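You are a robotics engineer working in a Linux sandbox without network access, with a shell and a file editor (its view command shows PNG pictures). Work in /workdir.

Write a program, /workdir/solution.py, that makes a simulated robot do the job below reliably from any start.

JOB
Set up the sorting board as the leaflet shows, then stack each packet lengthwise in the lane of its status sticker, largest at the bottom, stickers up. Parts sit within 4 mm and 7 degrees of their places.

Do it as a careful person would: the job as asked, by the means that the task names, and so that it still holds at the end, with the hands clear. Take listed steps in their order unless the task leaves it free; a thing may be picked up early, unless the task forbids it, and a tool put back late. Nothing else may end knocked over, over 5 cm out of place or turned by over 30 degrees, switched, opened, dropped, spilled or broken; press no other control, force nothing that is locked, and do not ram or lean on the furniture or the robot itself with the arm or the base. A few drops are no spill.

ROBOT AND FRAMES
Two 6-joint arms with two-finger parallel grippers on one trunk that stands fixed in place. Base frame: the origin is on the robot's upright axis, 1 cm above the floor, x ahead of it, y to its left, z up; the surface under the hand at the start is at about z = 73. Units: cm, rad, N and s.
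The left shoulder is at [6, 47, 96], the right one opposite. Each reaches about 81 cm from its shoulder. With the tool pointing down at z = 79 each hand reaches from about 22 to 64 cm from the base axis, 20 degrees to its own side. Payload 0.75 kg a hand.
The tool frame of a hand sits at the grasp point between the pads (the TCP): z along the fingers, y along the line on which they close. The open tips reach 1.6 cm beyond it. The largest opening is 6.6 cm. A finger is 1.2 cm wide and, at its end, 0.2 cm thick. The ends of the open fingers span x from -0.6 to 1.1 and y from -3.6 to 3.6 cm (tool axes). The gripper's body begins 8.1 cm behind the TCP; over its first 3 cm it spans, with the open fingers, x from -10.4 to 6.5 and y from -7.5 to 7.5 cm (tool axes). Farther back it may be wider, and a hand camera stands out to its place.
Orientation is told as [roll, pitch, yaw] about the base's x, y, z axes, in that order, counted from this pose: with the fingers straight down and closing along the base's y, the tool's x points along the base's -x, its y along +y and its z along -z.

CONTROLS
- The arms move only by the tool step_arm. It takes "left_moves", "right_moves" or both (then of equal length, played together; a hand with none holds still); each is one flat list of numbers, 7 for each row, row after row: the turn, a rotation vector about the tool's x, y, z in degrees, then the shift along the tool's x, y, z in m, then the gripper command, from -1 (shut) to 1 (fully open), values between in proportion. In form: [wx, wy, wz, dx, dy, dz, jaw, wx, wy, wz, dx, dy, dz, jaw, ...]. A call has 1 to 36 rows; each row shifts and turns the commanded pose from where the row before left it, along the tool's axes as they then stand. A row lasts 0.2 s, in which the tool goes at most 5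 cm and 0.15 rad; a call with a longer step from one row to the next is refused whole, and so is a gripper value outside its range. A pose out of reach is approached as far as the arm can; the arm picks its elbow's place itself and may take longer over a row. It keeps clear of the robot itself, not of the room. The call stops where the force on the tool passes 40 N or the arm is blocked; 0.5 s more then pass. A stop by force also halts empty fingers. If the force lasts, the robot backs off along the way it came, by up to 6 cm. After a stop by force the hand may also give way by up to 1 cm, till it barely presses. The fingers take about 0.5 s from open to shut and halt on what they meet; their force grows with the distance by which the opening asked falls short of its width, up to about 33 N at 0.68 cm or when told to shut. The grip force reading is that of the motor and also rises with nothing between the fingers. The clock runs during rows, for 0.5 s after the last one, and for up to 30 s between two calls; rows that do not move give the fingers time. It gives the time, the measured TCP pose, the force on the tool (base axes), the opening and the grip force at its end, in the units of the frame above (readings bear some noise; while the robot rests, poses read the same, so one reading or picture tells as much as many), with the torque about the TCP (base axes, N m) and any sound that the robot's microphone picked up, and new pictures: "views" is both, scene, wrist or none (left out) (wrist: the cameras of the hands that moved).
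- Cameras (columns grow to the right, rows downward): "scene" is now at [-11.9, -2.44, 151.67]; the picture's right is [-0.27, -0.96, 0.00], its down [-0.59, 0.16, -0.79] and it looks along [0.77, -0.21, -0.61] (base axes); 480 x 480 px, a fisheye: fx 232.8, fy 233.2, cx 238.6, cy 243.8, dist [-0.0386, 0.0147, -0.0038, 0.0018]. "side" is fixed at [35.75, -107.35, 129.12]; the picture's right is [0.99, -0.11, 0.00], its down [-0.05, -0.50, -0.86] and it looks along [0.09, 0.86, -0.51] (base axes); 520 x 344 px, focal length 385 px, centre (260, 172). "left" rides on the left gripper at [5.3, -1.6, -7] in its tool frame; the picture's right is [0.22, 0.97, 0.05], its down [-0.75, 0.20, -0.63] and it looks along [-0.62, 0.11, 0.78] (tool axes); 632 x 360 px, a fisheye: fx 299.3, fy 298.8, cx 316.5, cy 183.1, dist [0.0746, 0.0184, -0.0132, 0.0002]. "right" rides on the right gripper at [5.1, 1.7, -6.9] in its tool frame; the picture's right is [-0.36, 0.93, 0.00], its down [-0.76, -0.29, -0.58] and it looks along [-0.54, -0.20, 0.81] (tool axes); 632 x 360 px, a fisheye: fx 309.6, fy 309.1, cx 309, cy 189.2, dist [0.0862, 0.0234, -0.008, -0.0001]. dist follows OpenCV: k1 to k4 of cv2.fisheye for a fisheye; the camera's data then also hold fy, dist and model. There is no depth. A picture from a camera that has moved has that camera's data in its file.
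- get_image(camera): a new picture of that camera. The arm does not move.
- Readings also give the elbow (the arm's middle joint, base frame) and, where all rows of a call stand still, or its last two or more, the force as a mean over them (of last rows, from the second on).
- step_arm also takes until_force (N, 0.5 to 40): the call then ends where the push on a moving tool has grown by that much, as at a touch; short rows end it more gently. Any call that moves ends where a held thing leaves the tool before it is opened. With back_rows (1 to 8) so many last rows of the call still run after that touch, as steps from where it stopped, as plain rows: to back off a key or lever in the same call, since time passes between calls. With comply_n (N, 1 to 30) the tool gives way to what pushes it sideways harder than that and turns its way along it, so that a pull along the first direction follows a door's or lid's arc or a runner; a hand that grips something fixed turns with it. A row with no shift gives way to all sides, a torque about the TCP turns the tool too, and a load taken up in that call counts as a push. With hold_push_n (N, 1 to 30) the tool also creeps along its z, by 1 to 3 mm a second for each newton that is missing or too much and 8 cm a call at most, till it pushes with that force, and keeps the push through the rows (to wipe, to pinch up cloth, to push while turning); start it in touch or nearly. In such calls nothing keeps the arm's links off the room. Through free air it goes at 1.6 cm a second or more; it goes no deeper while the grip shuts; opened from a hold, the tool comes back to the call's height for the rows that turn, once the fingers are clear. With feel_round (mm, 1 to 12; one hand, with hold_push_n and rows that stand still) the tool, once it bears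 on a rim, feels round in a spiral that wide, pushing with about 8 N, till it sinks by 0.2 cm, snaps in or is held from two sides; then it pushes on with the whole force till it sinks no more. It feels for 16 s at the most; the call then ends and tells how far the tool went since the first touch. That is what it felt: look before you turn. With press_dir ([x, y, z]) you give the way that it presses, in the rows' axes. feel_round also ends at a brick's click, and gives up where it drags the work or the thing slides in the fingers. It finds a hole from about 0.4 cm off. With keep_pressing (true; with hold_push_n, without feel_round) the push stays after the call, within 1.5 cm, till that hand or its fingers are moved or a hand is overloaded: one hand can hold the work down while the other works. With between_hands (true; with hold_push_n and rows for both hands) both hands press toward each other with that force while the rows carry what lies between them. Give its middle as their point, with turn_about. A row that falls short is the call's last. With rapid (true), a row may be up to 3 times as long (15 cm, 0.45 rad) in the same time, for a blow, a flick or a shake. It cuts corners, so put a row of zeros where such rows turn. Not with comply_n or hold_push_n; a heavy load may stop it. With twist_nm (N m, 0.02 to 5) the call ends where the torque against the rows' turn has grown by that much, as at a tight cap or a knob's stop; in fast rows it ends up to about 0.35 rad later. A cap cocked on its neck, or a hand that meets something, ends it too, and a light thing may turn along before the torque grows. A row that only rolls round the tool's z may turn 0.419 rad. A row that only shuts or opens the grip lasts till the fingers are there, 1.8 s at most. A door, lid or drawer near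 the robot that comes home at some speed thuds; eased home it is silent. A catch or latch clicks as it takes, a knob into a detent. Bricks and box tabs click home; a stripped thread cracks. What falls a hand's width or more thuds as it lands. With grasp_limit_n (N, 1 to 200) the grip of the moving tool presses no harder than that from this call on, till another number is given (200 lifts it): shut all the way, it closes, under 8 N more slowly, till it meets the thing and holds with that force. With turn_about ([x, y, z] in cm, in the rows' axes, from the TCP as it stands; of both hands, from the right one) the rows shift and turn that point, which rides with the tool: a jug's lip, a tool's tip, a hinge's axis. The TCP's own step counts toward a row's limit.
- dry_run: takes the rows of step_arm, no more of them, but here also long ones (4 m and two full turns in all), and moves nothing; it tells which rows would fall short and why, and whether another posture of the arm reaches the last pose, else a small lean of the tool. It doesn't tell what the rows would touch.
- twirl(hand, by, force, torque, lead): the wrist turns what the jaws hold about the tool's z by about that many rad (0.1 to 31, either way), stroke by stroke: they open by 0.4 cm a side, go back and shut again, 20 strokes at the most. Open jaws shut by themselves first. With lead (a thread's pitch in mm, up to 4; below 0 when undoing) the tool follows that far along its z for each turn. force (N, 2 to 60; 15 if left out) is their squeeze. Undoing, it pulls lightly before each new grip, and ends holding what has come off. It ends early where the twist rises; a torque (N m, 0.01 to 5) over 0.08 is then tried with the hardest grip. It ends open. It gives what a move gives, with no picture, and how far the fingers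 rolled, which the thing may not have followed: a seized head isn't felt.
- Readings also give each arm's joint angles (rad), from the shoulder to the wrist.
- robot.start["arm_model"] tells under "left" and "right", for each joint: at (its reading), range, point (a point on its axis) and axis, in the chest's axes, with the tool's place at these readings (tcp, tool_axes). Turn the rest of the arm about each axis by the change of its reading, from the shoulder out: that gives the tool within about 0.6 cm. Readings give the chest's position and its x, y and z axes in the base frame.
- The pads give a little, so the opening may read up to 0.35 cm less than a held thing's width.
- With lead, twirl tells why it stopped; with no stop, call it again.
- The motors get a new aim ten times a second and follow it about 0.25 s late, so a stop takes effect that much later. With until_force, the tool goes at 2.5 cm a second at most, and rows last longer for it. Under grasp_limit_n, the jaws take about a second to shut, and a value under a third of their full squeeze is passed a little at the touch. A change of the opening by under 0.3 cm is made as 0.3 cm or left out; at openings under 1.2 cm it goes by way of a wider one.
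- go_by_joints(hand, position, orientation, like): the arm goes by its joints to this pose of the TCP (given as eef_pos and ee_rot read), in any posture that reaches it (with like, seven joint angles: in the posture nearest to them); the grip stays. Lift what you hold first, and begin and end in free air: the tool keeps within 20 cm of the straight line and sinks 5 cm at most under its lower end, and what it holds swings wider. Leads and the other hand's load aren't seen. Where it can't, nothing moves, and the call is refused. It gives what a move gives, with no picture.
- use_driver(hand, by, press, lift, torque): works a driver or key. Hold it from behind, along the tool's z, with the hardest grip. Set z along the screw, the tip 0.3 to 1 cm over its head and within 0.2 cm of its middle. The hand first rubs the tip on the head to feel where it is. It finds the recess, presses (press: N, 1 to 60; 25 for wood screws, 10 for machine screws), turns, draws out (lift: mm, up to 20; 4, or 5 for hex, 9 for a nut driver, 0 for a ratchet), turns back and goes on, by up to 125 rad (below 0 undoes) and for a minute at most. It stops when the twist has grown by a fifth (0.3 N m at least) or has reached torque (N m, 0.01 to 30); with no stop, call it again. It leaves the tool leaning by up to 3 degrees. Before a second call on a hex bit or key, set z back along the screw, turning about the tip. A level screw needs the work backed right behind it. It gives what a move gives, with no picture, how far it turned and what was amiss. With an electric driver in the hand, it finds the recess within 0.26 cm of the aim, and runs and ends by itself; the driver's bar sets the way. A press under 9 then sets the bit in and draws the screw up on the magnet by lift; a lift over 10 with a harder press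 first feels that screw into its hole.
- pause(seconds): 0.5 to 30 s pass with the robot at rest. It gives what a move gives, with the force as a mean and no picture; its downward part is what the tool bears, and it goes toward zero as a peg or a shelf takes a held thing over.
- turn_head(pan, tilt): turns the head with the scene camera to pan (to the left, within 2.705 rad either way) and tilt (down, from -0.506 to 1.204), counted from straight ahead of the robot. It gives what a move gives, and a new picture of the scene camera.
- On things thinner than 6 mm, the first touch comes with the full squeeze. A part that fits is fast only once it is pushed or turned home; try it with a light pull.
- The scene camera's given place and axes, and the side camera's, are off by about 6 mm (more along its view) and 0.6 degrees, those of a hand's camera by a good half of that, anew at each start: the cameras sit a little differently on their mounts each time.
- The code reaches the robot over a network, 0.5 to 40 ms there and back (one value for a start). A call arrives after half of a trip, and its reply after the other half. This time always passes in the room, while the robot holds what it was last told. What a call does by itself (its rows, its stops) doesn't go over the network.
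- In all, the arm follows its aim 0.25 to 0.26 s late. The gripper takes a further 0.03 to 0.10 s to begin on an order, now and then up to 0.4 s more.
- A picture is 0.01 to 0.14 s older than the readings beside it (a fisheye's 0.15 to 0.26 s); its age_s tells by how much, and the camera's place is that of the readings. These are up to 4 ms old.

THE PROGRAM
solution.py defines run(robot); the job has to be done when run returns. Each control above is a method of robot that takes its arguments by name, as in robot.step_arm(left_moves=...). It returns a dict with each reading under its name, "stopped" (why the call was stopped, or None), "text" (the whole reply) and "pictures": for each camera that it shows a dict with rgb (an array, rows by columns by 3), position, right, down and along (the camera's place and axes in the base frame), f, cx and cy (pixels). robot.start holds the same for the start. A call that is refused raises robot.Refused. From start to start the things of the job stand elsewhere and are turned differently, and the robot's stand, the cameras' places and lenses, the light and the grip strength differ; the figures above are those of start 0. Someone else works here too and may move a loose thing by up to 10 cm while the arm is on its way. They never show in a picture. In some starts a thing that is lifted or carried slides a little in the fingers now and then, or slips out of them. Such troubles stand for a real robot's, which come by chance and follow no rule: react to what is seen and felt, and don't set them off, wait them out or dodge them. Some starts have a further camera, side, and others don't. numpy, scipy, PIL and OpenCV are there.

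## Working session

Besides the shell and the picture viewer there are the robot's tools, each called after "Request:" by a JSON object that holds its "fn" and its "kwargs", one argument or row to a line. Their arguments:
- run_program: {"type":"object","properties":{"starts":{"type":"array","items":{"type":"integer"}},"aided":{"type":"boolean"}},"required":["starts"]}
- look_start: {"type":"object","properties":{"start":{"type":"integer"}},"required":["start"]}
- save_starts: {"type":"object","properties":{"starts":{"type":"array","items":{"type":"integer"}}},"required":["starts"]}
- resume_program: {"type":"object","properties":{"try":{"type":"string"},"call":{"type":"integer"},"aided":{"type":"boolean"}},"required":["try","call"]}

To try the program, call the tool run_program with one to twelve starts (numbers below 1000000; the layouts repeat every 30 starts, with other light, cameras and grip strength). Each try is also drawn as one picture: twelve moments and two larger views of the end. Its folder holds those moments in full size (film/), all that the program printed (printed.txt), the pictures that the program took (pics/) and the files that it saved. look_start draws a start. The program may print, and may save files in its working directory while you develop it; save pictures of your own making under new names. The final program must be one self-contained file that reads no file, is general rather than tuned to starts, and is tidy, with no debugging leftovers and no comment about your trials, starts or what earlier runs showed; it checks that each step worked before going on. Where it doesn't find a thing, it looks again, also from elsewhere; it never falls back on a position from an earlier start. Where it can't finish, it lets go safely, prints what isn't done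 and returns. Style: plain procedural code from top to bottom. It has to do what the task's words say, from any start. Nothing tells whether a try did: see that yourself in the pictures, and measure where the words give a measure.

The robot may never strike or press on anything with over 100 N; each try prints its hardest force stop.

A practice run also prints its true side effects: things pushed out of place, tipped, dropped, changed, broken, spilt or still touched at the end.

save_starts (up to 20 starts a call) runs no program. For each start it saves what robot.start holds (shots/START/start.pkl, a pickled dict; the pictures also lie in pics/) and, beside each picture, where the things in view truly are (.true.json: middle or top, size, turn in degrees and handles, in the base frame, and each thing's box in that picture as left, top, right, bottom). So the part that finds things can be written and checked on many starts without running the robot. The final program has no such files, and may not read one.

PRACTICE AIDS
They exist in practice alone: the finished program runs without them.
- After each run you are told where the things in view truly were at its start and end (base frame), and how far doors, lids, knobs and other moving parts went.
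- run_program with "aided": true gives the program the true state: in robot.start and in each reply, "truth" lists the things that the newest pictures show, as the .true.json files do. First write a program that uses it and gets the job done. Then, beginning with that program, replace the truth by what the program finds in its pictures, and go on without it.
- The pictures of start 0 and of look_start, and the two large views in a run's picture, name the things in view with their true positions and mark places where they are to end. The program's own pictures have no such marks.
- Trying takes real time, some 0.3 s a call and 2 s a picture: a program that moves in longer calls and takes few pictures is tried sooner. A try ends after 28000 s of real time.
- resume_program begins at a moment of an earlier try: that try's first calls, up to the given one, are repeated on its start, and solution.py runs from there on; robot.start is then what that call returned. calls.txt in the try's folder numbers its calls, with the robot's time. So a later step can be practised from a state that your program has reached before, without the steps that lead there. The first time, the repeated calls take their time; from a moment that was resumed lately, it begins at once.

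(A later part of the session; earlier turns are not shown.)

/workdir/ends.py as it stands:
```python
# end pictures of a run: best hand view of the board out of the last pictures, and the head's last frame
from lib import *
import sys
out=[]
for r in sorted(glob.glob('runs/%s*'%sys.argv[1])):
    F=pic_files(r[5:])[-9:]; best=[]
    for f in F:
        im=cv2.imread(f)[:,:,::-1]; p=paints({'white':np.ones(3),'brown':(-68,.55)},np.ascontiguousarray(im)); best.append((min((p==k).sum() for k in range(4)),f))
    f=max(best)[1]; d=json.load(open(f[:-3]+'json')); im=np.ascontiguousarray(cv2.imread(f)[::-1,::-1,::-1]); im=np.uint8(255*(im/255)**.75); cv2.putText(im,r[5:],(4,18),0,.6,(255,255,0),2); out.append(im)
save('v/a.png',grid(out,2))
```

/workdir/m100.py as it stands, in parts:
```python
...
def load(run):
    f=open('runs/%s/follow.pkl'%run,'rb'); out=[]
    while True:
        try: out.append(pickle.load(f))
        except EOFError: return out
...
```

View /workdir/v/a.png

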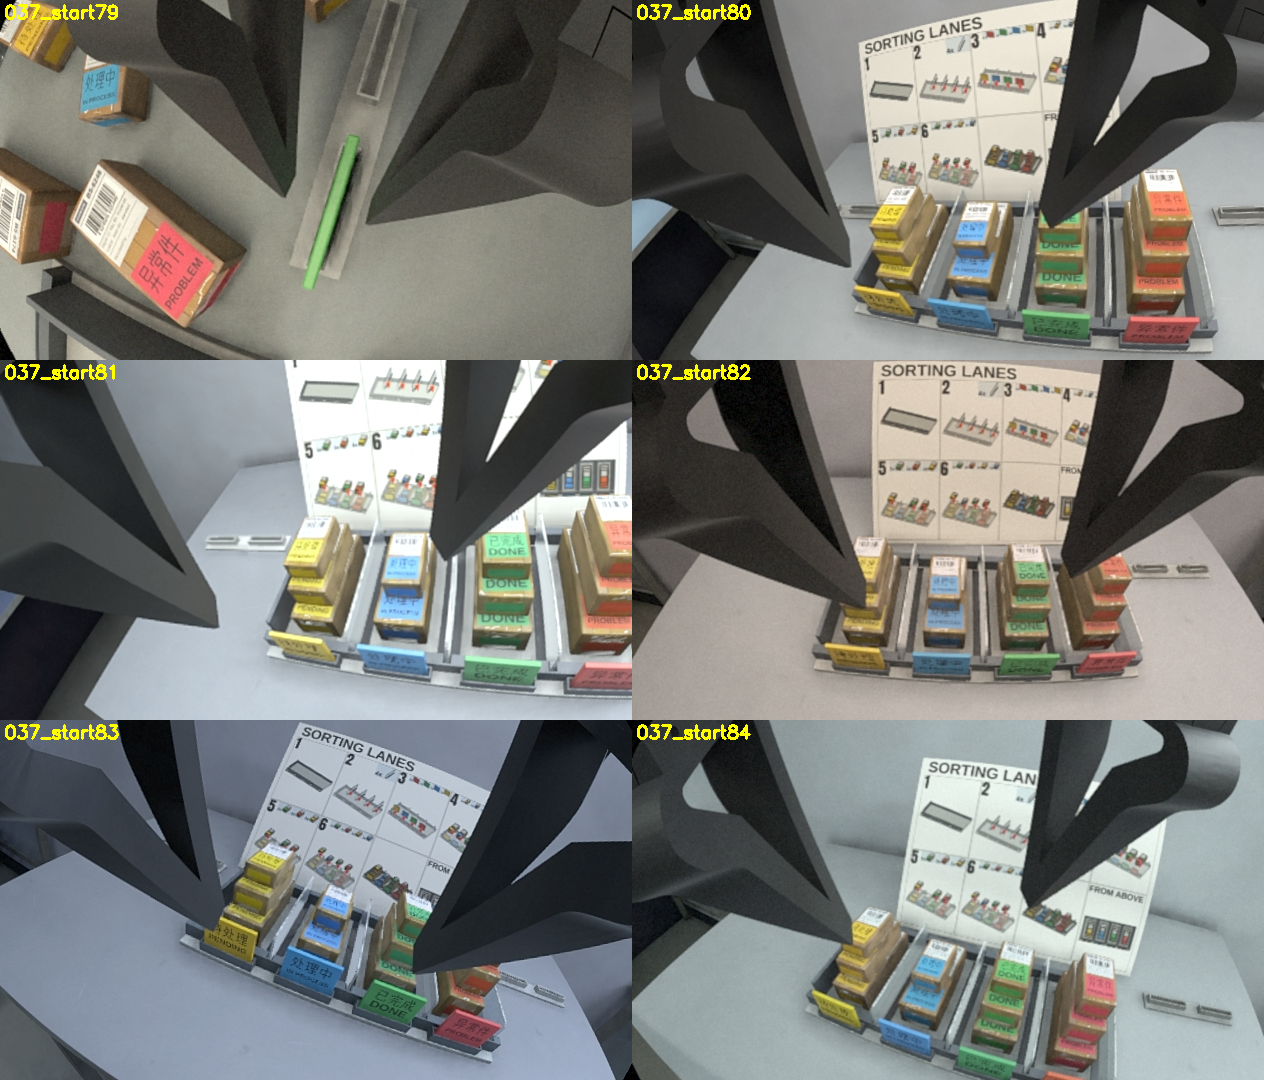

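Request:
{"fn": "run_program", "kwargs": {
  "starts": [79,85,86,87,89,90]
}}

```text
start 79: the program ran to its end; ended at 1613 s after 724 calls; force stops 0; side effects: none; picture: runs/038_start79/film.png
truly, at the start (base frame, cm): short lane divider middle [30.0, 5.2, 76.4], turned -5.0 degrees; short lane divider middle [28.3, -13.8, 76.4], turned -4.0 degrees; short lane divider middle [38.5, 3.0, 76.4], turned -12.0 degrees; short lane divider middle [37.0, -17.8, 76.4], turned -8.0 degrees; yellow lane sign middle [57.2, -38.1, 77.2], turned -94.0 degrees; blue lane sign middle [62.4, 32.7, 77.2], turned -94.0 degrees; green lane sign middle [61.7, 23.0, 77.2], turned -94.0 degrees; red lane sign middle [56.5, -47.8, 77.2], turned -94.0 degrees; large done packet middle [37.5, -41.9, 76.1], turned 76.0 degrees; large problem packet middle [37.6, 17.7, 76.3], turned -95.0 degrees; large in process packet middle [34.7, -30.6, 76.2], turned 95.0 degrees; large pending packet middle [39.1, -52.3, 76.0], turned -96.0 degrees; medium pending packet middle [33.5, 31.4, 75.6], turned 76.0 degrees; medium problem packet middle [52.2, 19.1, 75.9], turned 69.0 degrees; medium done packet middle [36.0, 40.3, 75.7], turned 86.0 degrees; small in process packet middle [45.7, 28.2, 75.4], turned 16.0 degrees
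truly, at the end (base frame, cm): short lane divider middle [51.5, 2.6, 77.1], turned 86.0 degrees; short lane divider middle [50.1, -16.4, 77.1], turned -94.0 degrees; short lane divider middle [50.9, -7.0, 77.1], turned -94.0 degrees; short lane divider middle [49.5, -25.9, 77.1], turned -94.0 degrees; yellow lane sign middle [42.5, 8.0, 77.5], turned -95.0 degrees; blue lane sign middle [41.7, -1.5, 77.5], turned -94.0 degrees; green lane sign middle [41.1, -11.0, 77.5], turned -94.0 degrees; red lane sign middle [40.4, -20.4, 77.5], turned -94.0 degrees; large done packet middle [50.4, -11.7, 76.9], turned -95.0 degrees; large problem packet middle [49.8, -21.1, 77.0], turned -95.0 degrees; large in process packet middle [51.1, -2.1, 77.0], turned -94.0 degrees; large pending packet middle [51.7, 7.3, 76.8], turned -94.0 degrees; medium pending packet middle [51.9, 7.3, 80.4], turned -94.0 degrees; medium problem packet middle [49.9, -21.1, 81.2], turned -94.0 degrees; medium done packet middle [50.5, -11.7, 80.7], turned -94.0 degrees; small in process packet middle [50.8, -2.1, 80.6], turned -95.0 degrees

start 85: the program ran to its end; ended at 1704 s after 742 calls; force stops 0; side effects: none; picture: runs/038_start85/film.png
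truly, at the start (base frame, cm): short lane divider middle [35.0, 0.0, 77.3], turned 1.0 degrees; short lane divider middle [33.8, -20.9, 77.3], turned -2.0 degrees; short lane divider middle [39.9, 2.0, 77.3], turned -3.0 degrees; short lane divider middle [38.8, -22.7, 77.3], turned -177.0 degrees; yellow lane sign middle [67.3, -37.0, 78.2], turned -85.0 degrees; blue lane sign middle [61.4, 34.0, 78.2], turned 94.0 degrees; green lane sign middle [67.9, -45.5, 78.2], turned 98.0 degrees; red lane sign middle [63.3, 23.2, 78.2], turned -88.0 degrees; large done packet middle [36.5, 35.6, 77.0], turned -74.0 degrees; large problem packet middle [39.7, -54.1, 77.2], turned -82.0 degrees; large in process packet middle [41.5, -37.5, 77.1], turned 72.0 degrees; large pending packet middle [38.5, 16.1, 76.9], turned 99.0 degrees; medium pending packet middle [31.8, 26.3, 76.5], turned 109.0 degrees; medium problem packet middle [44.7, 24.8, 76.8], turned 89.0 degrees; medium done packet middle [47.7, 34.9, 76.6], turned 9.0 degrees; small in process packet middle [40.4, -44.9, 76.3], turned -107.0 degrees
truly, at the end (base frame, cm): short lane divider middle [55.5, -7.1, 78.1], turned -86.0 degrees; short lane divider middle [56.3, -17.1, 78.1], turned -86.0 degrees; short lane divider middle [54.9, 2.8, 78.1], turned 94.0 degrees; short lane divider middle [57.0, -27.0, 78.1], turned 94.0 degrees; yellow lane sign middle [44.6, 7.2, 78.5], turned -86.0 degrees; blue lane sign middle [45.3, -2.8, 78.5], turned 94.0 degrees; green lane sign middle [46.0, -12.7, 78.5], turned -86.0 degrees; red lane sign middle [46.7, -22.7, 78.5], turned -86.0 degrees; large done packet middle [55.8, -12.0, 77.8], turned -86.0 degrees; large problem packet middle [56.5, -22.1,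 78.0], turned -86.0 degrees; large in process packet middle [55.1, -2.2, 77.9], turned -86.0 degrees; large pending packet middle [54.4, 7.8, 77.7], turned -86.0 degrees; medium pending packet middle [54.5, 7.8, 81.5], turned -86.0 degrees; medium problem packet middle [56.6, -22.2, 82.4], turned -86.0 degrees; medium done packet middle [55.8, -12.2, 81.8], turned -86.0 degrees; small in process packet middle [55.1, -2.1, 81.7], turned -86.0 degrees

start 86: the program ran to its end; ended at 1710 s after 766 calls; force stops 0; side effects: none; picture: runs/038_start86/film.png
truly, at the start (base frame, cm): short lane divider middle [30.5, -8.7, 76.1], turned -6.0 degrees; short lane divider middle [31.1, -34.1, 76.1], turned 167.0 degrees; short lane divider middle [37.9, -9.0, 76.1], turned -10.0 degrees; short lane divider middle [36.8, -29.5, 76.1], turned -15.0 degrees; yellow lane sign middle [62.2, -50.1, 77.0], turned -90.0 degrees; blue lane sign middle [63.2, -61.2, 77.0], turned -89.0 degrees; green lane sign middle [62.5, 10.4, 77.0], turned -90.0 degrees; red lane sign middle [61.6, 20.1, 77.0], turned -90.0 degrees; large done packet middle [38.6, 15.7, 75.8], turned 77.0 degrees; large problem packet middle [36.7, 5.3, 76.0], turned -84.0 degrees; large in process packet middle [34.8, -46.6, 75.9], turned 118.0 degrees; large pending packet middle [36.5, -65.3, 75.7], turned -95.0 degrees; medium pending packet middle [35.3, 26.6, 75.3], turned -91.0 degrees; medium problem packet middle [34.0, -56.8, 75.6], turned -87.0 degrees; medium done packet middle [52.0, 13.7, 75.4], turned 97.0 degrees; small in process packet middle [49.9, 24.0, 75.1], turned 20.0 degrees
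truly, at the end (base frame, cm): short lane divider middle [53.8, -9.5, 76.9], turned -90.0 degrees; short lane divider middle [53.5, -40.4, 76.9], turned -90.0 degrees; short lane divider middle [53.7, -19.9, 76.9], turned -90.0 degrees; short lane divider middle [53.6, -30.1, 76.9], turned -90.0 degrees; yellow lane sign middle [43.6, -4.3, 77.3], turned 90.0 degrees; blue lane sign middle [43.5, -14.6, 77.3], turned 89.0 degrees; green lane sign middle [43.5, -24.8, 77.3], turned -91.0 degrees; red lane sign middle [43.4, -35.1, 77.3], turned -91.0 degrees; large done packet middle [53.7, -25.0, 76.6], turned -90.0 degrees; large problem packet middle [53.6, -35.3, 76.8], turned -90.0 degrees; large in process packet middle [53.6, -14.8, 76.7], turned -91.0 degrees; large pending packet middle [53.8, -4.4, 76.5], turned -91.0 degrees; medium pending packet middle [53.7, -4.3, 80.4], turned -90.0 degrees; medium problem packet middle [53.5, -35.3, 81.4], turned -91.0 degrees; medium done packet middle [53.8, -24.9, 80.7], turned -91.0 degrees; small in process packet middle [53.8, -14.7, 80.6], turned -91.0 degrees

start 87: the program ran to its end; ended at 1452 s after 650 calls; force stops 0; side effects: none; picture: runs/038_start87/film.png
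truly, at the start (base frame, cm): short lane divider middle [33.1, -14.0, 76.1], turned 6.0 degrees; short lane divider middle [27.3, -34.0, 76.1], turned -178.0 degrees; short lane divider middle [61.4, -24.0, 76.1], turned -1.0 degrees; short lane divider middle [34.4, -35.3, 76.1], turned 10.0 degrees; yellow lane sign middle [60.4, 3.6, 77.0], turned -93.0 degrees; blue lane sign middle [55.5, -68.0, 77.0], turned -91.0 degrees; green lane sign middle [57.1, -57.2, 77.0], turned 87.0 degrees; red lane sign middle [62.1, 14.0, 77.0], turned 88.0 degrees; large done packet middle [37.1, 19.4, 75.8], turned -73.0 degrees; large problem packet middle [37.3, -0.9, 76.0], turned -89.0 degrees; large in process packet middle [30.3, -50.7, 75.9], turned 88.0 degrees; large pending packet middle [50.8, 7.0, 75.7], turned -97.0 degrees; medium pending packet middle [35.1, 7.8, 75.3], turned 106.0 degrees; medium problem packet middle [35.4, -71.2, 75.6], turned -106.0 degrees; medium done packet middle [33.8, -60.1, 75.4], turned -71.0 degrees; small in process packet middle [51.6, 19.3, 75.1], turned -179.0 degrees
truly, at the end (base frame, cm): short lane divider middle [50.7, -16.5, 76.9], turned -93.0 degrees; short lane divider middle [49.6, -36.2, 76.9], turned -93.0 degrees; short lane divider middle [50.1, -26.3, 76.9], turned -93.0 degrees; short lane divider middle [49.0, -46.1, 76.9], turned -93.0 degrees; yellow lane sign middle [41.1, -11.0, 77.3], turned -93.0 degrees; blue lane sign middle [40.6, -20.9, 77.3], turned 87.0 degrees; green lane sign middle [40.1, -30.7, 77.3], turned 87.0 degrees; red lane sign middle [39.5, -40.6, 77.3], turned 87.0 degrees; large done packet middle [49.7, -31.2, 76.6], turned -93.0 degrees; large problem packet middle [49.2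, -41.1, 76.8], turned -93.0 degrees; large in process packet middle [50.5, -21.4, 76.7], turned -94.0 degrees; large pending packet middle [50.9, -11.5, 76.5], turned -93.0 degrees; medium pending packet middle [50.8, -11.5, 80.2], turned -93.0 degrees; medium problem packet middle [49.1, -41.0, 81.1], turned -93.0 degrees; medium done packet middle [49.8, -31.2, 80.5], turned -93.0 degrees; small in process packet middle [50.5, -21.5, 80.4], turned -94.0 degrees

start 89: the program ran to its end; ended at 1637 s after 710 calls; force stops 0; side effects: none; picture: runs/038_start89/film.png
truly, at the start (base frame, cm): short lane divider middle [32.3, -10.3, 76.6], turned -13.0 degrees; short lane divider middle [40.9, -26.6, 76.6], turned 17.0 degrees; short lane divider middle [40.4, -3.9, 76.6], turned 0.0 degrees; short lane divider middle [35.9, -31.2, 76.6], turned 27.0 degrees; yellow lane sign middle [60.4, 15.1, 77.4], turned -86.0 degrees; blue lane sign middle [66.5, -56.1, 77.4], turned -86.0 degrees; green lane sign middle [64.9, -46.1, 77.4], turned 94.0 degrees; red lane sign middle [59.7, 24.7, 77.4], turned 94.0 degrees; large done packet middle [34.5, 29.3, 76.3], turned -72.0 degrees; large problem packet middle [46.4, 21.5, 76.5], turned 69.0 degrees; large in process packet middle [40.4, -42.9, 76.4], turned 100.0 degrees; large pending packet middle [44.7, -63.5, 76.2], turned 85.0 degrees; medium pending packet middle [32.7, 17.9, 75.8], turned 96.0 degrees; medium problem packet middle [37.4, 8.3, 76.1], turned 103.0 degrees; medium done packet middle [57.4, -42.0, 75.9], turned -95.0 degrees; small in process packet middle [48.5, 29.6, 75.7], turned -71.0 degrees
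truly, at the end (base frame, cm): short lane divider middle [54.0, -16.2, 77.3], turned -86.0 degrees; short lane divider middle [54.5, -25.6, 77.3], turned -86.0 degrees; short lane divider middle [53.3, -6.8, 77.3], turned -86.0 degrees; short lane divider middle [55.3, -35.0, 77.3], turned 94.0 degrees; yellow lane sign middle [43.6, -2.7, 77.7], turned -86.0 degrees; blue lane sign middle [44.3, -12.1, 77.7], turned 94.0 degrees; green lane sign middle [45.0, -21.5, 77.7], turned -86.0 degrees; red lane sign middle [45.7, -30.8, 77.7], turned 94.0 degrees; large done packet middle [54.3, -20.9, 77.1], turned -86.0 degrees; large problem packet middle [54.8, -30.3, 77.3], turned -86.0 degrees; large in process packet middle [53.6, -11.5, 77.2], turned -86.0 degrees; large pending packet middle [53.0, -2.1, 77.0], turned -86.0 degrees; medium pending packet middle [52.9, -1.9, 80.6], turned -86.0 degrees; medium problem packet middle [54.8, -30.2, 81.4], turned -86.0 degrees; medium done packet middle [54.3, -20.9, 80.8], turned -86.0 degrees; small in process packet middle [53.6, -11.5, 80.7], turned -86.0 degrees

start 90: the program ran to its end; ended at 1628 s after 745 calls; force stops 0; side effects: none; picture: runs/038_start90/film.png
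truly, at the start (base frame, cm): short lane divider middle [32.6, -4.5, 75.5], turned -7.0 degrees; short lane divider middle [36.2, -27.5, 75.5], turned 16.0 degrees; short lane divider middle [38.8, -6.0, 75.5], turned -8.0 degrees; short lane divider middle [43.0, -26.8, 75.5], turned -5.0 degrees; yellow lane sign middle [69.6, -42.0, 76.4], turned 96.0 degrees; blue lane sign middle [68.9, -52.7, 76.4], turned -82.0 degrees; green lane sign middle [61.5, 28.3, 76.4], turned -83.0 degrees; red lane sign middle [62.3, 19.8, 76.4], turned 98.0 degrees; large done packet middle [34.1, 30.4, 75.2], turned -82.0 degrees; large problem packet middle [37.6, 10.5, 75.4], turned -107.0 degrees; large in process packet middle [34.6, 23.1, 75.3], turned -80.0 degrees; large pending packet middle [42.5, -60.9, 75.1], turned -111.0 degrees; medium pending packet middle [52.6, 25.1, 74.7], turned 109.0 degrees; medium problem packet middle [41.6, -51.5, 75.0], turned -89.0 degrees; medium done packet middle [41.9, -42.0, 74.8], turned 77.0 degrees; small in process packet middle [58.6, -41.6, 74.5], turned -137.0 degrees
truly, at the end (base frame, cm): short lane divider middle [55.3, -3.2, 76.3], turned -83.0 degrees; short lane divider middle [58.8, -32.4, 76.3], turned -83.0 degrees; short lane divider middle [56.4, -12.9, 76.3], turned -83.0 degrees; short lane divider middle [57.5, -22.7, 76.3], turned -83.0 degrees; yellow lane sign middle [45.1, 0.6, 76.7], turned -83.0 degrees; blue lane sign middle [46.3, -9.1, 76.7], turned 96.0 degrees; green lane sign middle [47.4, -18.9, 76.7], turned -84.0 degrees; red lane sign middle [48.5, -28.6, 76.7], turned 97.0 degrees; large done packet middle [57.2, -17.9, 76.0], turned -84.0 degrees; large problem packet middle [58.0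, -27.6, 76.2], turned -84.0 degrees; large in process packet middle [55.8, -8.1, 76.1], turned -83.0 degrees; large pending packet middle [54.5, 1.7, 75.9], turned -83.0 degrees; medium pending packet middle [54.7, 1.8, 79.6], turned -84.0 degrees; medium problem packet middle [58.0, -27.6, 80.5], turned -83.0 degrees; medium done packet middle [57.1, -17.8, 79.9], turned -84.0 degrees; small in process packet middle [55.7, -8.0, 79.8], turned -83.0 degrees
```

```bash
cd /workdir; cat u.sh; sh u.sh 038 | cut -c1-900; python3 ends.py 038
```

```text
# very compact trouble log
for d in runs/$1*; do echo "== $d"; grep -E "STOPPED|REFUSED|= False|lower = None|PLAN|> put_down|> hand_over|FOUND|LOST|ABORT|Error|real " $d/o.txt | grep -v -E "0.33 = False|deliver = False|take = False" | sed 's/ packet//; s/divider /d/; s/  */ /g; s/^ *[0-9.]* #//; s/\[ /[/g; s/ \]/]/g; s/; the commanded.*//; s/stopped in //; s/ seat mm.*//; s/confirm \(..\) = False/no-\1/; s/STOPPED //; s/> hand_over.*/HO/; s/ yaw -*[0-9]* last//; s/move(//; s/ calls.*//; s/ -> \([lr]\)\[[^]]*\][^]]*\]/ >\1/' | awk '{k=$2 $3 $4 $5 $6 $7; if (k!=p) print; p=k}' | cut -c1-110 | tr '\n' '|' ; echo; done
== runs/038_start79
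103 PLAN d4 r[l-7 tip[0. 0. 2.7] r0 c0.1] >r at [49.9 -25.3 74.6] True c0.3)|159 PLAN d2 r[l-7 tip[0. 0. 2.7] r0 c0.1] >r at [50.5 -15.8 74.6] True c0.3)|189 PLAN d3 r[l22 tip[0. 0. 2.7] r0 c0.3] >r at [51. -6.3 74.6] True c0.6)|217 PLAN d1 l[l-22 tip[0. 0. 2.7] r0 c0.1] >l at [51.6 3.1 74.6] True c0.6)|249 PLAN red sign r[l0 tip[0. 0. 3.5] r0 c0.2] >r at [40.8 -20. 74.6] True c0.3)|249 PLAN green sign l[l-30 tip[0. 0.5 3.5] r0 c0.5] >l at [41.4 -10.5 74.6] True c1.4)|249 PLAN yellow sign r[l-30 tip[0. 0. 3.5] r0 c0.3] >r at [42.5 8.4 74.6] True c0.9)|249 PLAN blue sign l[l22 tip[0. 0. 3.5] r0 c0.4] >l at [42. -1. 74.6] True c0.8)|278 PLAN green sign l[l-30 tip[0. 0.5 3.5] r0 c0.5] >l at [41.4 -10.5 74.6] True c1.4)|278 PLAN yellow sign r[l-30 tip[0. 0. 3.5] r0 c0.3] >r at [42.5 8.4 74.6] True c0.8)|278 PLAN blue sign l[l22 tip[0. 0. 3.5] r0 c0.4] >l at [42. -1. 74.6] True c0.8)|312 PLAN
== runs/038_start85
98 PLAN d3 r[l15 tip[0. 0. 3.] r0 c0.1] >r at [57.1 -26.7 75.5] True c0.3)|126 PLAN d4 r[l15 tip[0. 0. 3.] r0 c0.1] >r at [56.3 -16.7 75.5] True c0.3)|158 PLAN d1 r[l-22 tip[0. 0. 3.] r0 c0.2] >r at [55.5 -6.7 75.5] True c0.6)|186 PLAN d2 l[l30 tip[0. -2. 3.] r0 c0.3] >l at [54.7 3.2 75.5] True c0.9)|217 PLAN red sign l[l-30 tip[0. 0.5 3.8] r0 c0.5] >l at [45.3 -2.5 75.5] False c3.8)|244 PLAN red sign r[l15 tip[0. 0. 3.8] r0 c0.3] >r at [46.8 -22.5 75.5] True c0.5)|271 PLAN green sign r[l15 tip[0. 0. 3.8] r8 c1.8] >r at [46.1 -12.5 75.5] True c2.0)|271 PLAN yellow sign r[l30 tip[0. 0. 3.8] r-12 c2.2] >r at [44.5 7.5 75.5] True c3.0)|271 PLAN blue sign l[l-30 tip[0. 0. 3.8] r0 c0.3] >l at [45.3 -2.5 75.5] True c0.7)|297 PLAN green sign r[l15 tip[0. 0. 3.8] r8 c1.8] >r at [46.1 -12.5 75.5] True c2.0)|297 PLAN yellow sign r[l30 tip[0. 0. 3.8] r-12 c2.2] >r at [44.5 7.5 75.5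] True c3.0)|320 
== runs/038_start86
103 PLAN d1 r[l-7 tip[0. 0. 3.1] r0 c0.1] >r at [53.8 -40.2 74.4] True c0.2)|130 PLAN d2 r[l-7 tip[0. 0. 3.1] r0 c0.1] >r at [53.9 -29.9 74.4] True c0.2)|158 PLAN d3 r[l-15 tip[0. 0. 3.1] r0 c0.1] >r at [53.9 -19.6 74.4] True c0.3)|188 PLAN d4 r[l22 tip[0. 0. 3.1] r0 c0.1] >r at [54. -9.3 74.4] True c0.4)|217 PLAN d4 r[l30 tip[0. 0. 3.1] r0 c0.3] >r at [54. -9.3 74.4] True c0.5)|242 PLAN red sign l[l-38 tip[0. 0. 4.] r0 c0.5] >l at [43.8 -4.1 74.4] False c3.7)|269 PLAN red sign r[l15 tip[0. 0. 4.] r0 c0.3] >r at [43.7 -35. 74.4] True c0.4)|296 PLAN green sign l[l-38 tip[0. 1.1 4.] r8 c1.7] >l at [43.8 -4.1 74.4] False c4.9)|324 PLAN green sign r[l15 tip[0. 0. 4.] r0 c0.3] >r at [43.7 -24.7 74.4] True c0.4)|354 PLAN blue sign r[l15 tip[0. 0. 4.] r0 c0.5] >r at [43.8 -14.4 74.4] True c0.7)|354 PLAN yellow sign r[l15 tip[0. 0. 4.] r0 c0.3] >r at [43.8 -4.1 74.4] True c0.6)|383 PLAN blue sig
== runs/038_start87
103 PLAN d1 r[l7 tip[0. 0. 2.9] r0 c0.1] >r at [48.6 -46.4 74.4] True c0.2)|131 PLAN d4 r[l7 tip[0. 0. 2.9] r0 c0.1] >r at [49.2 -36.5 74.4] True c0.2)|160 PLAN d3 r[l-22 tip[0. 0. 2.9] r0 c0.6] >r at [49.8 -26.6 74.4] True c0.8)|190 PLAN d2 r[l7 tip[0. 0. 2.9] r0 c0.1] >r at [50.4 -16.8 74.4] True c0.3)|220 PLAN red sign l[l-38 tip[0. 1.6 4.2] r4 c1.5] >l at [41. -11.3 74.4] False c4.8)|250 PLAN red sign r[l0 tip[0. 0. 3.7] r0 c0.2] >r at [39.1 -40.8 74.4] True c0.3)|279 PLAN green sign r[l0 tip[0. 0. 3.7] r0 c0.2] >r at [39.8 -31. 74.4] True c0.3)|279 PLAN blue sign r[l-7 tip[0. 0. 3.7] r0 c0.2] >r at [40.4 -21.1 74.4] True c0.3)|279 PLAN yellow sign l[l38 tip[0. -1.1 4.2] r12 c2.7] >l at [41. -11.3 74.4] True c3.4)|307 PLAN blue sign r[l-7 tip[0. 0. 3.7] r0 c0.2] >r at [40.4 -21.1 74.4] True c0.3)|307 PLAN yellow sign l[l38 tip[0.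 -1.1 4.2] r12 c2.7] >l at [41. -11.3 74.4] True c3.4)|
== runs/038_start89
102 PLAN d3 r[l0 tip[0. 0. 2.7] r0 c0.1] >r at [55.5 -35. 75.] True c0.3)|130 PLAN d2 r[l-15 tip[0. 0. 2.7] r0 c0.1] >r at [54.8 -25.6 75.] True c0.3)|159 PLAN d4 r[l-15 tip[0. 0. 2.7] r0 c0.1] >r at [54.1 -16.2 75.] True c0.3)|190 PLAN d1 r[l22 tip[0. 0. 2.7] r0 c0.3] >r at [53.5 -6.8 75.] True c0.6)|218 PLAN red sign l[l-30 tip[0. 0. 3.5] r0 c0.3] >l at [43.8 -2.7 75.] False c3.7)|245 PLAN red sign r[l15 tip[0. 0. 3.5] r0 c0.3] >r at [45.9 -30.9 75.] True c0.5)|265 glide right 0.35 True = False|265 lower = None |286 PLAN green sign r[l-7 tip[0. 0. 3.5] r0 c0.8] >r at [45.2 -21.5 75.] True c1.0)|286 PLAN blue sign r[l-22 tip[0. 0. 3.5] r4 c1.3] >r at [44.5 -12.1 75.] True c1.6)|286 PLAN yellow sign l[l30 tip[0. -0.5 3.5] r0 c0.5] >l at [43.8 -2.7 75.] True c0.9)|312 PLAN green sign r[l-7 tip[0. 0. 3.5] r0 c0.8] >r at [45.2 -21.5 75.] True c1.0)|312 PLAN blue sign r[l-22 tip[0. 0. 3.5] r
== runs/038_start90
100 PLAN d4 r[l-7 tip[0. 0. 2.9] r0 c0.1] >r at [58.3 -32.6 73.9] True c0.3)|132 PLAN d2 r[l-15 tip[0. 0. 2.9] r0 c0.1] >r at [57.2 -22.8 73.9] True c0.3)|187 PLAN d1 r[l22 tip[0. 0. 2.9] r0 c0.2] >r at [56.1 -13.1 73.9] True c0.4)|218 PLAN d3 r[l22 tip[0. -1.9 2.9] r0 c0.2] >r at [55. -3.4 73.9] True c0.7)|248 PLAN red sign l[l30 tip[0. 0.5 3.7] r0 c0.5] >l at [44.8 0.4 73.9] False c3.9)|276 PLAN red sign r[l-22 tip[0. 0. 3.7] r0 c0.4] >r at [48.1 -28.8 73.9] True c0.6)|303 PLAN green sign l[l30 tip[0. 0. 3.7] r0 c0.3] >l at [44.8 0.4 73.9] False c3.7)|329 PLAN green sign r[l-22 tip[0. 0. 3.7] r0 c0.4] >r at [47. -19.1 73.9] True c0.6)|355 PLAN blue sign r[l22 tip[0. 0. 3.7] r8 c1.6] >r at [45.9 -9.3 73.9] True c1.9)|355 PLAN yellow sign r[l15 tip[0. 0. 3.7] r12 c2.3] >r at [44.8 0.4 73.9] True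 c2.7)|418 PLAN large red l[l30 tip[0. 0. 2.7] r0 c0.2] >l at [36. -6. 73.1] False c4.0)|438 P
```

View /workdir/v/a.png

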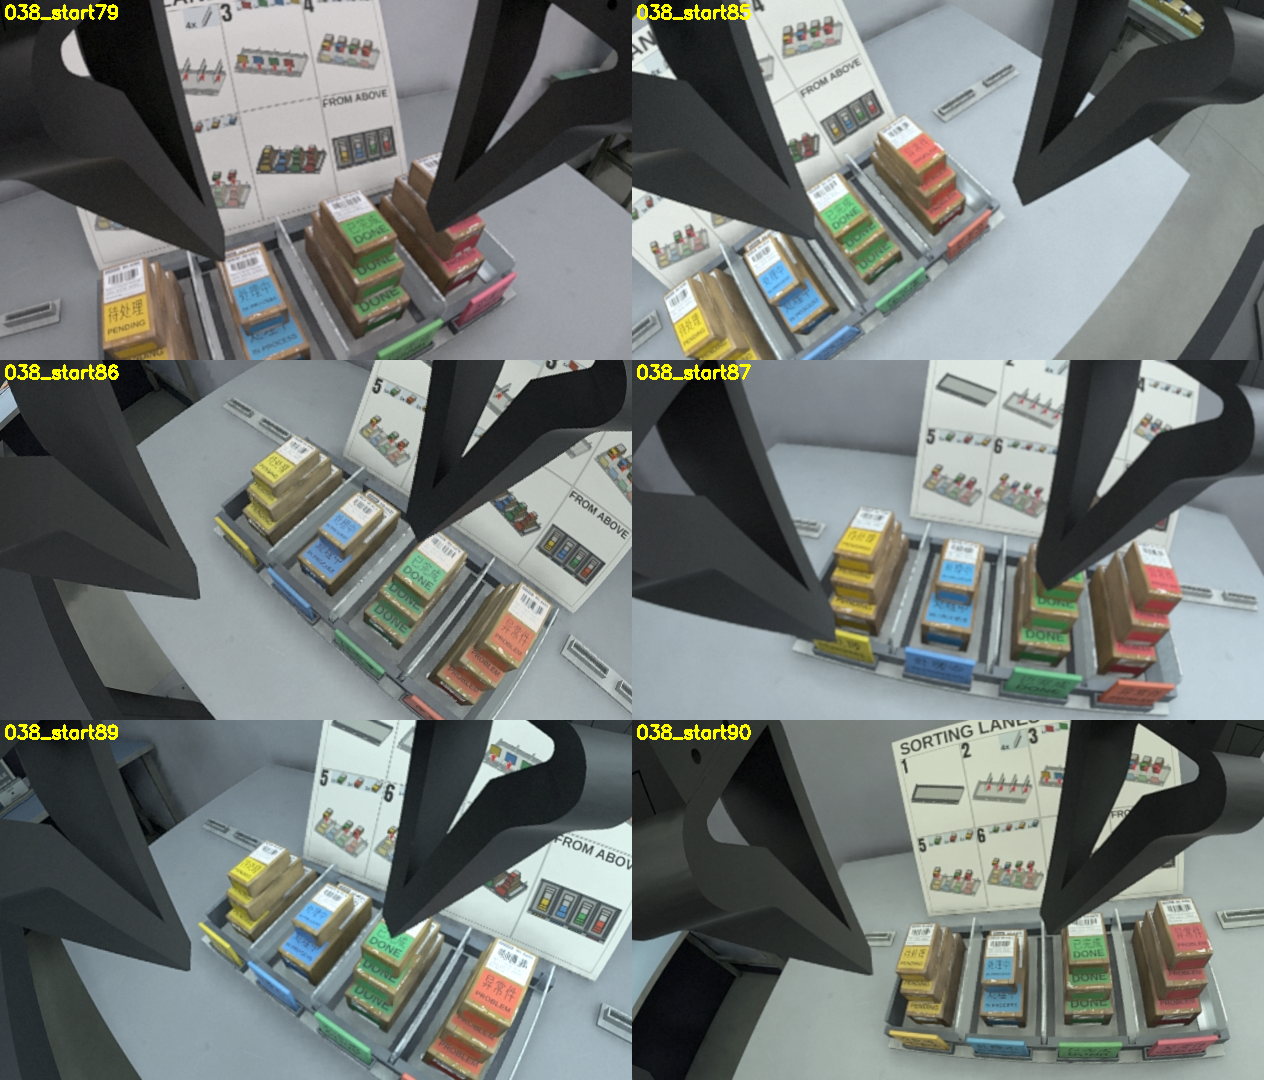

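```bash
cd /workdir && sed -i 's/lower = None|PLAN|/lower = None|PLAN.*None|/' u.sh; sh u.sh 038 | cut -c1-420; python3 m134.py 86 79; cat dev.py | head -20; python3 - <<'E'
import json,glob
print(glob.glob('/workdir/shots/0/pics/*'))
d=json.load(open(glob.glob('/workdir/shots/0/pics/*scene.true.json')[0])); print(type(d), str(d)[:500])
E
df -h /workdir | tail -1
```

```text
== runs/038_start79
480 row 11 (right hand): the held thing left the tool|480 glide right 1.20 True = False|496 FOUND large blue [36.24 -30.21 73.87] up [-0. -0. 1.]|END 1613.2 #724 real 1765 cpu 119 MB 207|
== runs/038_start85
320 glide right 0.35 True = False|320 lower = None |376 confirm large red = False|387 confirm large red 0.38 = False|387 FOUND large red [46.81 -55.48 74.82] up [-0. -0. 1.]|END 1703.8 #742 real 1854 cpu 122 MB 201|
== runs/038_start86
579 confirm medium yellow = False|593 confirm medium yellow 0.38 = False|593 FOUND medium yellow [34.26 19.15 73.62] up [-0. -0.01 1.]|END 1710.5 #766 real 1858 cpu 123 MB 208|
== runs/038_start87
END 1452.3 #650 real 1567 cpu 105 MB 210|
== runs/038_start89
265 glide right 0.35 True = False|265 lower = None |438 confirm large green = False|459 confirm large green 0.38 = False|459 FOUND large green [30.93 -14.92 74.32] up [0. -0. 1.]|END 1637.1 #710 real 1937 cpu 125 MB 205|
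== runs/038_start90
END 1627.8 #745 real 1732 cpu 112 MB 201|
86 39s -69/0.38 -67/0.37 ysign 0.61 0.94 min 0.48 paint 0.85 divider 1
79 40s -55/0.45 -54/0.39 ysign 0.55 0.96 min 0.42 paint 0.85 divider 1
import json,glob,pickle,numpy as np,cv2
def truth(s):
    T={}
    for f in glob.glob(f'shots/{s}/pics/*.true.json'):
        for t in json.load(open(f))['things']:
            T[(t['name'],tuple(t['centre']))]=t
    return list(T.values())
def start(s): return pickle.load(open(f'shots/{s}/start.pkl','rb'))
def proj(c,P):
    P=np.asarray(P,float); R=np.array([c['right'],c['down'],c['along']])
    q=(P-np.array(c['position']))@R.T
    if c.get('model')=='fisheye':
        r=np.hypot(q[...,0],q[...,1])+1e-12; th=np.arctan2(r,q[...,2]); k=c['dist']
        d=th*(1+k[0]*th**2+k[1]*th**4+k[2]*th**6+k[3]*th**8)/r
    else: d=1/q[...,2]
    return np.stack([c['cx']+c['f']*d*q[...,0],c['cy']+c.get('fy',c['f'])*d*q[...,1]],-1)
def ortho(c,z,x0,x1,y0,y1,res):
    X,Y=np.meshgrid(np.arange(x1,x0,-res),np.arange(y1,y0,-res),indexing='ij')
    uv=proj(c,np.stack([X,Y,X*0+z],-1)).astype(np.float32)
    return cv2.remap(c['rgb'],uv[...,0],uv[...,1],cv2.INTER_CUBIC)
['/workdir/shots/0/pics/000_scene.png', '/workdir/shots/0/pics/000_left.json', '/workdir/shots/0/pics/000_left.png', '/workdir/shots/0/pics/000_side.true.json', '/workdir/shots/0/pics/000_scene.json', '/workdir/shots/0/pics/000_scene.true.json', '/workdir/shots/0/pics/000_right.true.json', '/workdir/shots/0/pics/000_right.png', '/workdir/shots/0/pics/000_left.true.json', '/workdir/shots/0/pics/000_side.json', '/workdir/shots/0/pics/000_right.json', '/workdir/shots/0/pics/000_side.png']
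<class 'dict'> {'time_s': 0.0, 'things': [{'name': 'short lane divider', 'centre': [32.6, -4.5, 75.5], 'size': [2.4, 17.3, 4.9], 'yaw': -7.0, 'tilt': 0, 'foot_top_z': [73.0, 77.9], 'box': [189, 330, 237, 346]}, {'name': 'short lane divider', 'centre': [36.2, -27.5, 75.5], 'size': [2.4, 17.3, 4.9], 'yaw': 16.0, 'tilt': 0, 'foot_top_z': [73.0, 77.9], 'box': [250, 303, 287, 330]}, {'name': 'short lane divider', 'centre': [38.8, -6.0, 75.5], 'size': [2.4, 17.3, 4.9], 'yaw': -8.0, 'tilt': 0, 'foot_top_z': [73.0, 77
/dev/vda        252G   16G   66G  20% /
```

Request:
{"fn": "save_starts", "kwargs": {
  "starts": [200,201,202,203,204,205,206,207,208,209,210,211,212,213,214,215,216,217,218,219]
}}

```text
shots/200: start.pkl, pics/000_scene.true.json, pics/000_right.true.json, pics/000_left.true.json, pics/000_side.true.json
shots/201: start.pkl, pics/000_scene.true.json, pics/000_right.true.json, pics/000_left.true.json, pics/000_side.true.json
shots/202: start.pkl, pics/000_scene.true.json, pics/000_right.true.json, pics/000_left.true.json, pics/000_side.true.json
shots/203: start.pkl, pics/000_scene.true.json, pics/000_right.true.json, pics/000_left.true.json, pics/000_side.true.json
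shots/204: start.pkl, pics/000_scene.true.json, pics/000_right.true.json, pics/000_left.true.json, pics/000_side.true.json
shots/205: start.pkl, pics/000_scene.true.json, pics/000_right.true.json, pics/000_left.true.json, pics/000_side.true.json
shots/206: start.pkl, pics/000_scene.true.json, pics/000_right.true.json, pics/000_left.true.json, pics/000_side.true.json
shots/207: start.pkl, pics/000_scene.true.json, pics/000_right.true.json, pics/000_left.true.json, pics/000_side.true.json
shots/208: start.pkl, pics/000_scene.true.json, pics/000_right.true.json, pics/000_left.true.json, pics/000_side.true.json
shots/209: start.pkl, pics/000_scene.true.json, pics/000_right.true.json, pics/000_left.true.json, pics/000_side.true.json
shots/210: start.pkl, pics/000_scene.true.json, pics/000_right.true.json, pics/000_left.true.json, pics/000_side.true.json
shots/211: start.pkl, pics/000_scene.true.json, pics/000_right.true.json, pics/000_left.true.json, pics/000_side.true.json
shots/212: start.pkl, pics/000_scene.true.json, pics/000_right.true.json, pics/000_left.true.json, pics/000_side.true.json
shots/213: start.pkl, pics/000_scene.true.json, pics/000_right.true.json, pics/000_left.true.json, pics/000_side.true.json
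shots/214: start.pkl, pics/000_scene.true.json, pics/000_right.true.json, pics/000_left.true.json, pics/000_side.true.json
shots/215: start.pkl, pics/000_scene.true.json, pics/000_right.true.json, pics/000_left.true.json, pics/000_side.true.json
shots/216: start.pkl, pics/000_scene.true.json, pics/000_right.true.json, pics/000_left.true.json, pics/000_side.true.json
shots/217: start.pkl, pics/000_scene.true.json, pics/000_right.true.json, pics/000_left.true.json, pics/000_side.true.json
shots/218: start.pkl, pics/000_scene.true.json, pics/000_right.true.json, pics/000_left.true.json, pics/000_side.true.json
shots/219: start.pkl, pics/000_scene.true.json, pics/000_right.true.json, pics/000_left.true.json, pics/000_side.true.json
```

Request:
{"fn": "save_starts", "kwargs": {
  "starts": [220,221,222,223,224,225,226,227,228,229,230,231,232,233,234,235,236,237,238,239]
}}

```text
shots/220: start.pkl, pics/000_scene.true.json, pics/000_right.true.json, pics/000_left.true.json, pics/000_side.true.json
shots/221: start.pkl, pics/000_scene.true.json, pics/000_right.true.json, pics/000_left.true.json, pics/000_side.true.json
shots/222: start.pkl, pics/000_scene.true.json, pics/000_right.true.json, pics/000_left.true.json, pics/000_side.true.json
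shots/223: start.pkl, pics/000_scene.true.json, pics/000_right.true.json, pics/000_left.true.json, pics/000_side.true.json
shots/224: start.pkl, pics/000_scene.true.json, pics/000_right.true.json, pics/000_left.true.json, pics/000_side.true.json
shots/225: start.pkl, pics/000_scene.true.json, pics/000_right.true.json, pics/000_left.true.json, pics/000_side.true.json
shots/226: start.pkl, pics/000_scene.true.json, pics/000_right.true.json, pics/000_left.true.json, pics/000_side.true.json
shots/227: start.pkl, pics/000_scene.true.json, pics/000_right.true.json, pics/000_left.true.json, pics/000_side.true.json
shots/228: start.pkl, pics/000_scene.true.json, pics/000_right.true.json, pics/000_left.true.json, pics/000_side.true.json
shots/229: start.pkl, pics/000_scene.true.json, pics/000_right.true.json, pics/000_left.true.json, pics/000_side.true.json
shots/230: start.pkl, pics/000_scene.true.json, pics/000_right.true.json, pics/000_left.true.json, pics/000_side.true.json
shots/231: start.pkl, pics/000_scene.true.json, pics/000_right.true.json, pics/000_left.true.json, pics/000_side.true.json
shots/232: start.pkl, pics/000_scene.true.json, pics/000_right.true.json, pics/000_left.true.json, pics/000_side.true.json
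shots/233: start.pkl, pics/000_scene.true.json, pics/000_right.true.json, pics/000_left.true.json, pics/000_side.true.json
shots/234: start.pkl, pics/000_scene.true.json, pics/000_right.true.json, pics/000_left.true.json, pics/000_side.true.json
shots/235: start.pkl, pics/000_scene.true.json, pics/000_right.true.json, pics/000_left.true.json, pics/000_side.true.json
shots/236: start.pkl, pics/000_scene.true.json, pics/000_right.true.json, pics/000_left.true.json, pics/000_side.true.json
shots/237: start.pkl, pics/000_scene.true.json, pics/000_right.true.json, pics/000_left.true.json, pics/000_side.true.json
shots/238: start.pkl, pics/000_scene.true.json, pics/000_right.true.json, pics/000_left.true.json, pics/000_side.true.json
shots/239: start.pkl, pics/000_scene.true.json, pics/000_right.true.json, pics/000_left.true.json, pics/000_side.true.json
```

Request:
{"fn": "save_starts", "kwargs": {
  "starts": [240,241,242,243,244,245,246,247,248,249,250,251,252,253,254,255,256,257,258,259]
}}

```text
shots/240: start.pkl, pics/000_scene.true.json, pics/000_right.true.json, pics/000_left.true.json, pics/000_side.true.json
shots/241: start.pkl, pics/000_scene.true.json, pics/000_right.true.json, pics/000_left.true.json, pics/000_side.true.json
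shots/242: start.pkl, pics/000_scene.true.json, pics/000_right.true.json, pics/000_left.true.json, pics/000_side.true.json
shots/243: start.pkl, pics/000_scene.true.json, pics/000_right.true.json, pics/000_left.true.json, pics/000_side.true.json
shots/244: start.pkl, pics/000_scene.true.json, pics/000_right.true.json, pics/000_left.true.json, pics/000_side.true.json
shots/245: start.pkl, pics/000_scene.true.json, pics/000_right.true.json, pics/000_left.true.json, pics/000_side.true.json
shots/246: start.pkl, pics/000_scene.true.json, pics/000_right.true.json, pics/000_left.true.json, pics/000_side.true.json
shots/247: start.pkl, pics/000_scene.true.json, pics/000_right.true.json, pics/000_left.true.json, pics/000_side.true.json
shots/248: start.pkl, pics/000_scene.true.json, pics/000_right.true.json, pics/000_left.true.json, pics/000_side.true.json
shots/249: start.pkl, pics/000_scene.true.json, pics/000_right.true.json, pics/000_left.true.json, pics/000_side.true.json
shots/250: start.pkl, pics/000_scene.true.json, pics/000_right.true.json, pics/000_left.true.json, pics/000_side.true.json
shots/251: start.pkl, pics/000_scene.true.json, pics/000_right.true.json, pics/000_left.true.json, pics/000_side.true.json
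shots/252: start.pkl, pics/000_scene.true.json, pics/000_right.true.json, pics/000_left.true.json, pics/000_side.true.json
shots/253: start.pkl, pics/000_scene.true.json, pics/000_right.true.json, pics/000_left.true.json, pics/000_side.true.json
shots/254: start.pkl, pics/000_scene.true.json, pics/000_right.true.json, pics/000_left.true.json, pics/000_side.true.json
shots/255: start.pkl, pics/000_scene.true.json, pics/000_right.true.json, pics/000_left.true.json, pics/000_side.true.json
shots/256: start.pkl, pics/000_scene.true.json, pics/000_right.true.json, pics/000_left.true.json, pics/000_side.true.json
shots/257: start.pkl, pics/000_scene.true.json, pics/000_right.true.json, pics/000_left.true.json, pics/000_side.true.json
shots/258: start.pkl, pics/000_scene.true.json, pics/000_right.true.json, pics/000_left.true.json, pics/000_side.true.json
shots/259: start.pkl, pics/000_scene.true.json, pics/000_right.true.json, pics/000_left.true.json, pics/000_side.true.json
```

Request:
{"fn": "save_starts", "kwargs": {
  "starts": [260,261,262,263,264,265,266,267,268,269,270,271,272,273,274,275,276,277,278,279]
}}

```text
shots/260: start.pkl, pics/000_scene.true.json, pics/000_right.true.json, pics/000_left.true.json, pics/000_side.true.json
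shots/261: start.pkl, pics/000_scene.true.json, pics/000_right.true.json, pics/000_left.true.json, pics/000_side.true.json
shots/262: start.pkl, pics/000_scene.true.json, pics/000_right.true.json, pics/000_left.true.json, pics/000_side.true.json
shots/263: start.pkl, pics/000_scene.true.json, pics/000_right.true.json, pics/000_left.true.json, pics/000_side.true.json
shots/264: start.pkl, pics/000_scene.true.json, pics/000_right.true.json, pics/000_left.true.json, pics/000_side.true.json
shots/265: start.pkl, pics/000_scene.true.json, pics/000_right.true.json, pics/000_left.true.json, pics/000_side.true.json
shots/266: start.pkl, pics/000_scene.true.json, pics/000_right.true.json, pics/000_left.true.json, pics/000_side.true.json
shots/267: start.pkl, pics/000_scene.true.json, pics/000_right.true.json, pics/000_left.true.json, pics/000_side.true.json
shots/268: start.pkl, pics/000_scene.true.json, pics/000_right.true.json, pics/000_left.true.json, pics/000_side.true.json
shots/269: start.pkl, pics/000_scene.true.json, pics/000_right.true.json, pics/000_left.true.json, pics/000_side.true.json
shots/270: start.pkl, pics/000_scene.true.json, pics/000_right.true.json, pics/000_left.true.json, pics/000_side.true.json
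shots/271: start.pkl, pics/000_scene.true.json, pics/000_right.true.json, pics/000_left.true.json, pics/000_side.true.json
shots/272: start.pkl, pics/000_scene.true.json, pics/000_right.true.json, pics/000_left.true.json, pics/000_side.true.json
shots/273: start.pkl, pics/000_scene.true.json, pics/000_right.true.json, pics/000_left.true.json, pics/000_side.true.json
shots/274: start.pkl, pics/000_scene.true.json, pics/000_right.true.json, pics/000_left.true.json, pics/000_side.true.json
shots/275: start.pkl, pics/000_scene.true.json, pics/000_right.true.json, pics/000_left.true.json, pics/000_side.true.json
shots/276: start.pkl, pics/000_scene.true.json, pics/000_right.true.json, pics/000_left.true.json, pics/000_side.true.json
shots/277: start.pkl, pics/000_scene.true.json, pics/000_right.true.json, pics/000_left.true.json, pics/000_side.true.json
shots/278: start.pkl, pics/000_scene.true.json, pics/000_right.true.json, pics/000_left.true.json, pics/000_side.true.json
shots/279: start.pkl, pics/000_scene.true.json, pics/000_right.true.json, pics/000_left.true.json, pics/000_side.true.json
```

Request:
{"fn": "save_starts", "kwargs": {
  "starts": [280,281,282,283,284,285,286,287,288,289,290,291,292,293,294,295,296,297,298,299]
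}}

```text
shots/280: start.pkl, pics/000_scene.true.json, pics/000_right.true.json, pics/000_left.true.json, pics/000_side.true.json
shots/281: start.pkl, pics/000_scene.true.json, pics/000_right.true.json, pics/000_left.true.json, pics/000_side.true.json
shots/282: start.pkl, pics/000_scene.true.json, pics/000_right.true.json, pics/000_left.true.json, pics/000_side.true.json
shots/283: start.pkl, pics/000_scene.true.json, pics/000_right.true.json, pics/000_left.true.json, pics/000_side.true.json
shots/284: start.pkl, pics/000_scene.true.json, pics/000_right.true.json, pics/000_left.true.json, pics/000_side.true.json
shots/285: start.pkl, pics/000_scene.true.json, pics/000_right.true.json, pics/000_left.true.json, pics/000_side.true.json
shots/286: start.pkl, pics/000_scene.true.json, pics/000_right.true.json, pics/000_left.true.json, pics/000_side.true.json
shots/287: start.pkl, pics/000_scene.true.json, pics/000_right.true.json, pics/000_left.true.json, pics/000_side.true.json
shots/288: start.pkl, pics/000_scene.true.json, pics/000_right.true.json, pics/000_left.true.json, pics/000_side.true.json
shots/289: start.pkl, pics/000_scene.true.json, pics/000_right.true.json, pics/000_left.true.json, pics/000_side.true.json
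shots/290: start.pkl, pics/000_scene.true.json, pics/000_right.true.json, pics/000_left.true.json, pics/000_side.true.json
shots/291: start.pkl, pics/000_scene.true.json, pics/000_right.true.json, pics/000_left.true.json, pics/000_side.true.json
shots/292: start.pkl, pics/000_scene.true.json, pics/000_right.true.json, pics/000_left.true.json, pics/000_side.true.json
shots/293: start.pkl, pics/000_scene.true.json, pics/000_right.true.json, pics/000_left.true.json, pics/000_side.true.json
shots/294: start.pkl, pics/000_scene.true.json, pics/000_right.true.json, pics/000_left.true.json, pics/000_side.true.json
shots/295: start.pkl, pics/000_scene.true.json, pics/000_right.true.json, pics/000_left.true.json, pics/000_side.true.json
shots/296: start.pkl, pics/000_scene.true.json, pics/000_right.true.json, pics/000_left.true.json, pics/000_side.true.json
shots/297: start.pkl, pics/000_scene.true.json, pics/000_right.true.json, pics/000_left.true.json, pics/000_side.true.json
shots/298: start.pkl, pics/000_scene.true.json, pics/000_right.true.json, pics/000_left.true.json, pics/000_side.true.json
shots/299: start.pkl, pics/000_scene.true.json, pics/000_right.true.json, pics/000_left.true.json, pics/000_side.true.json
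```

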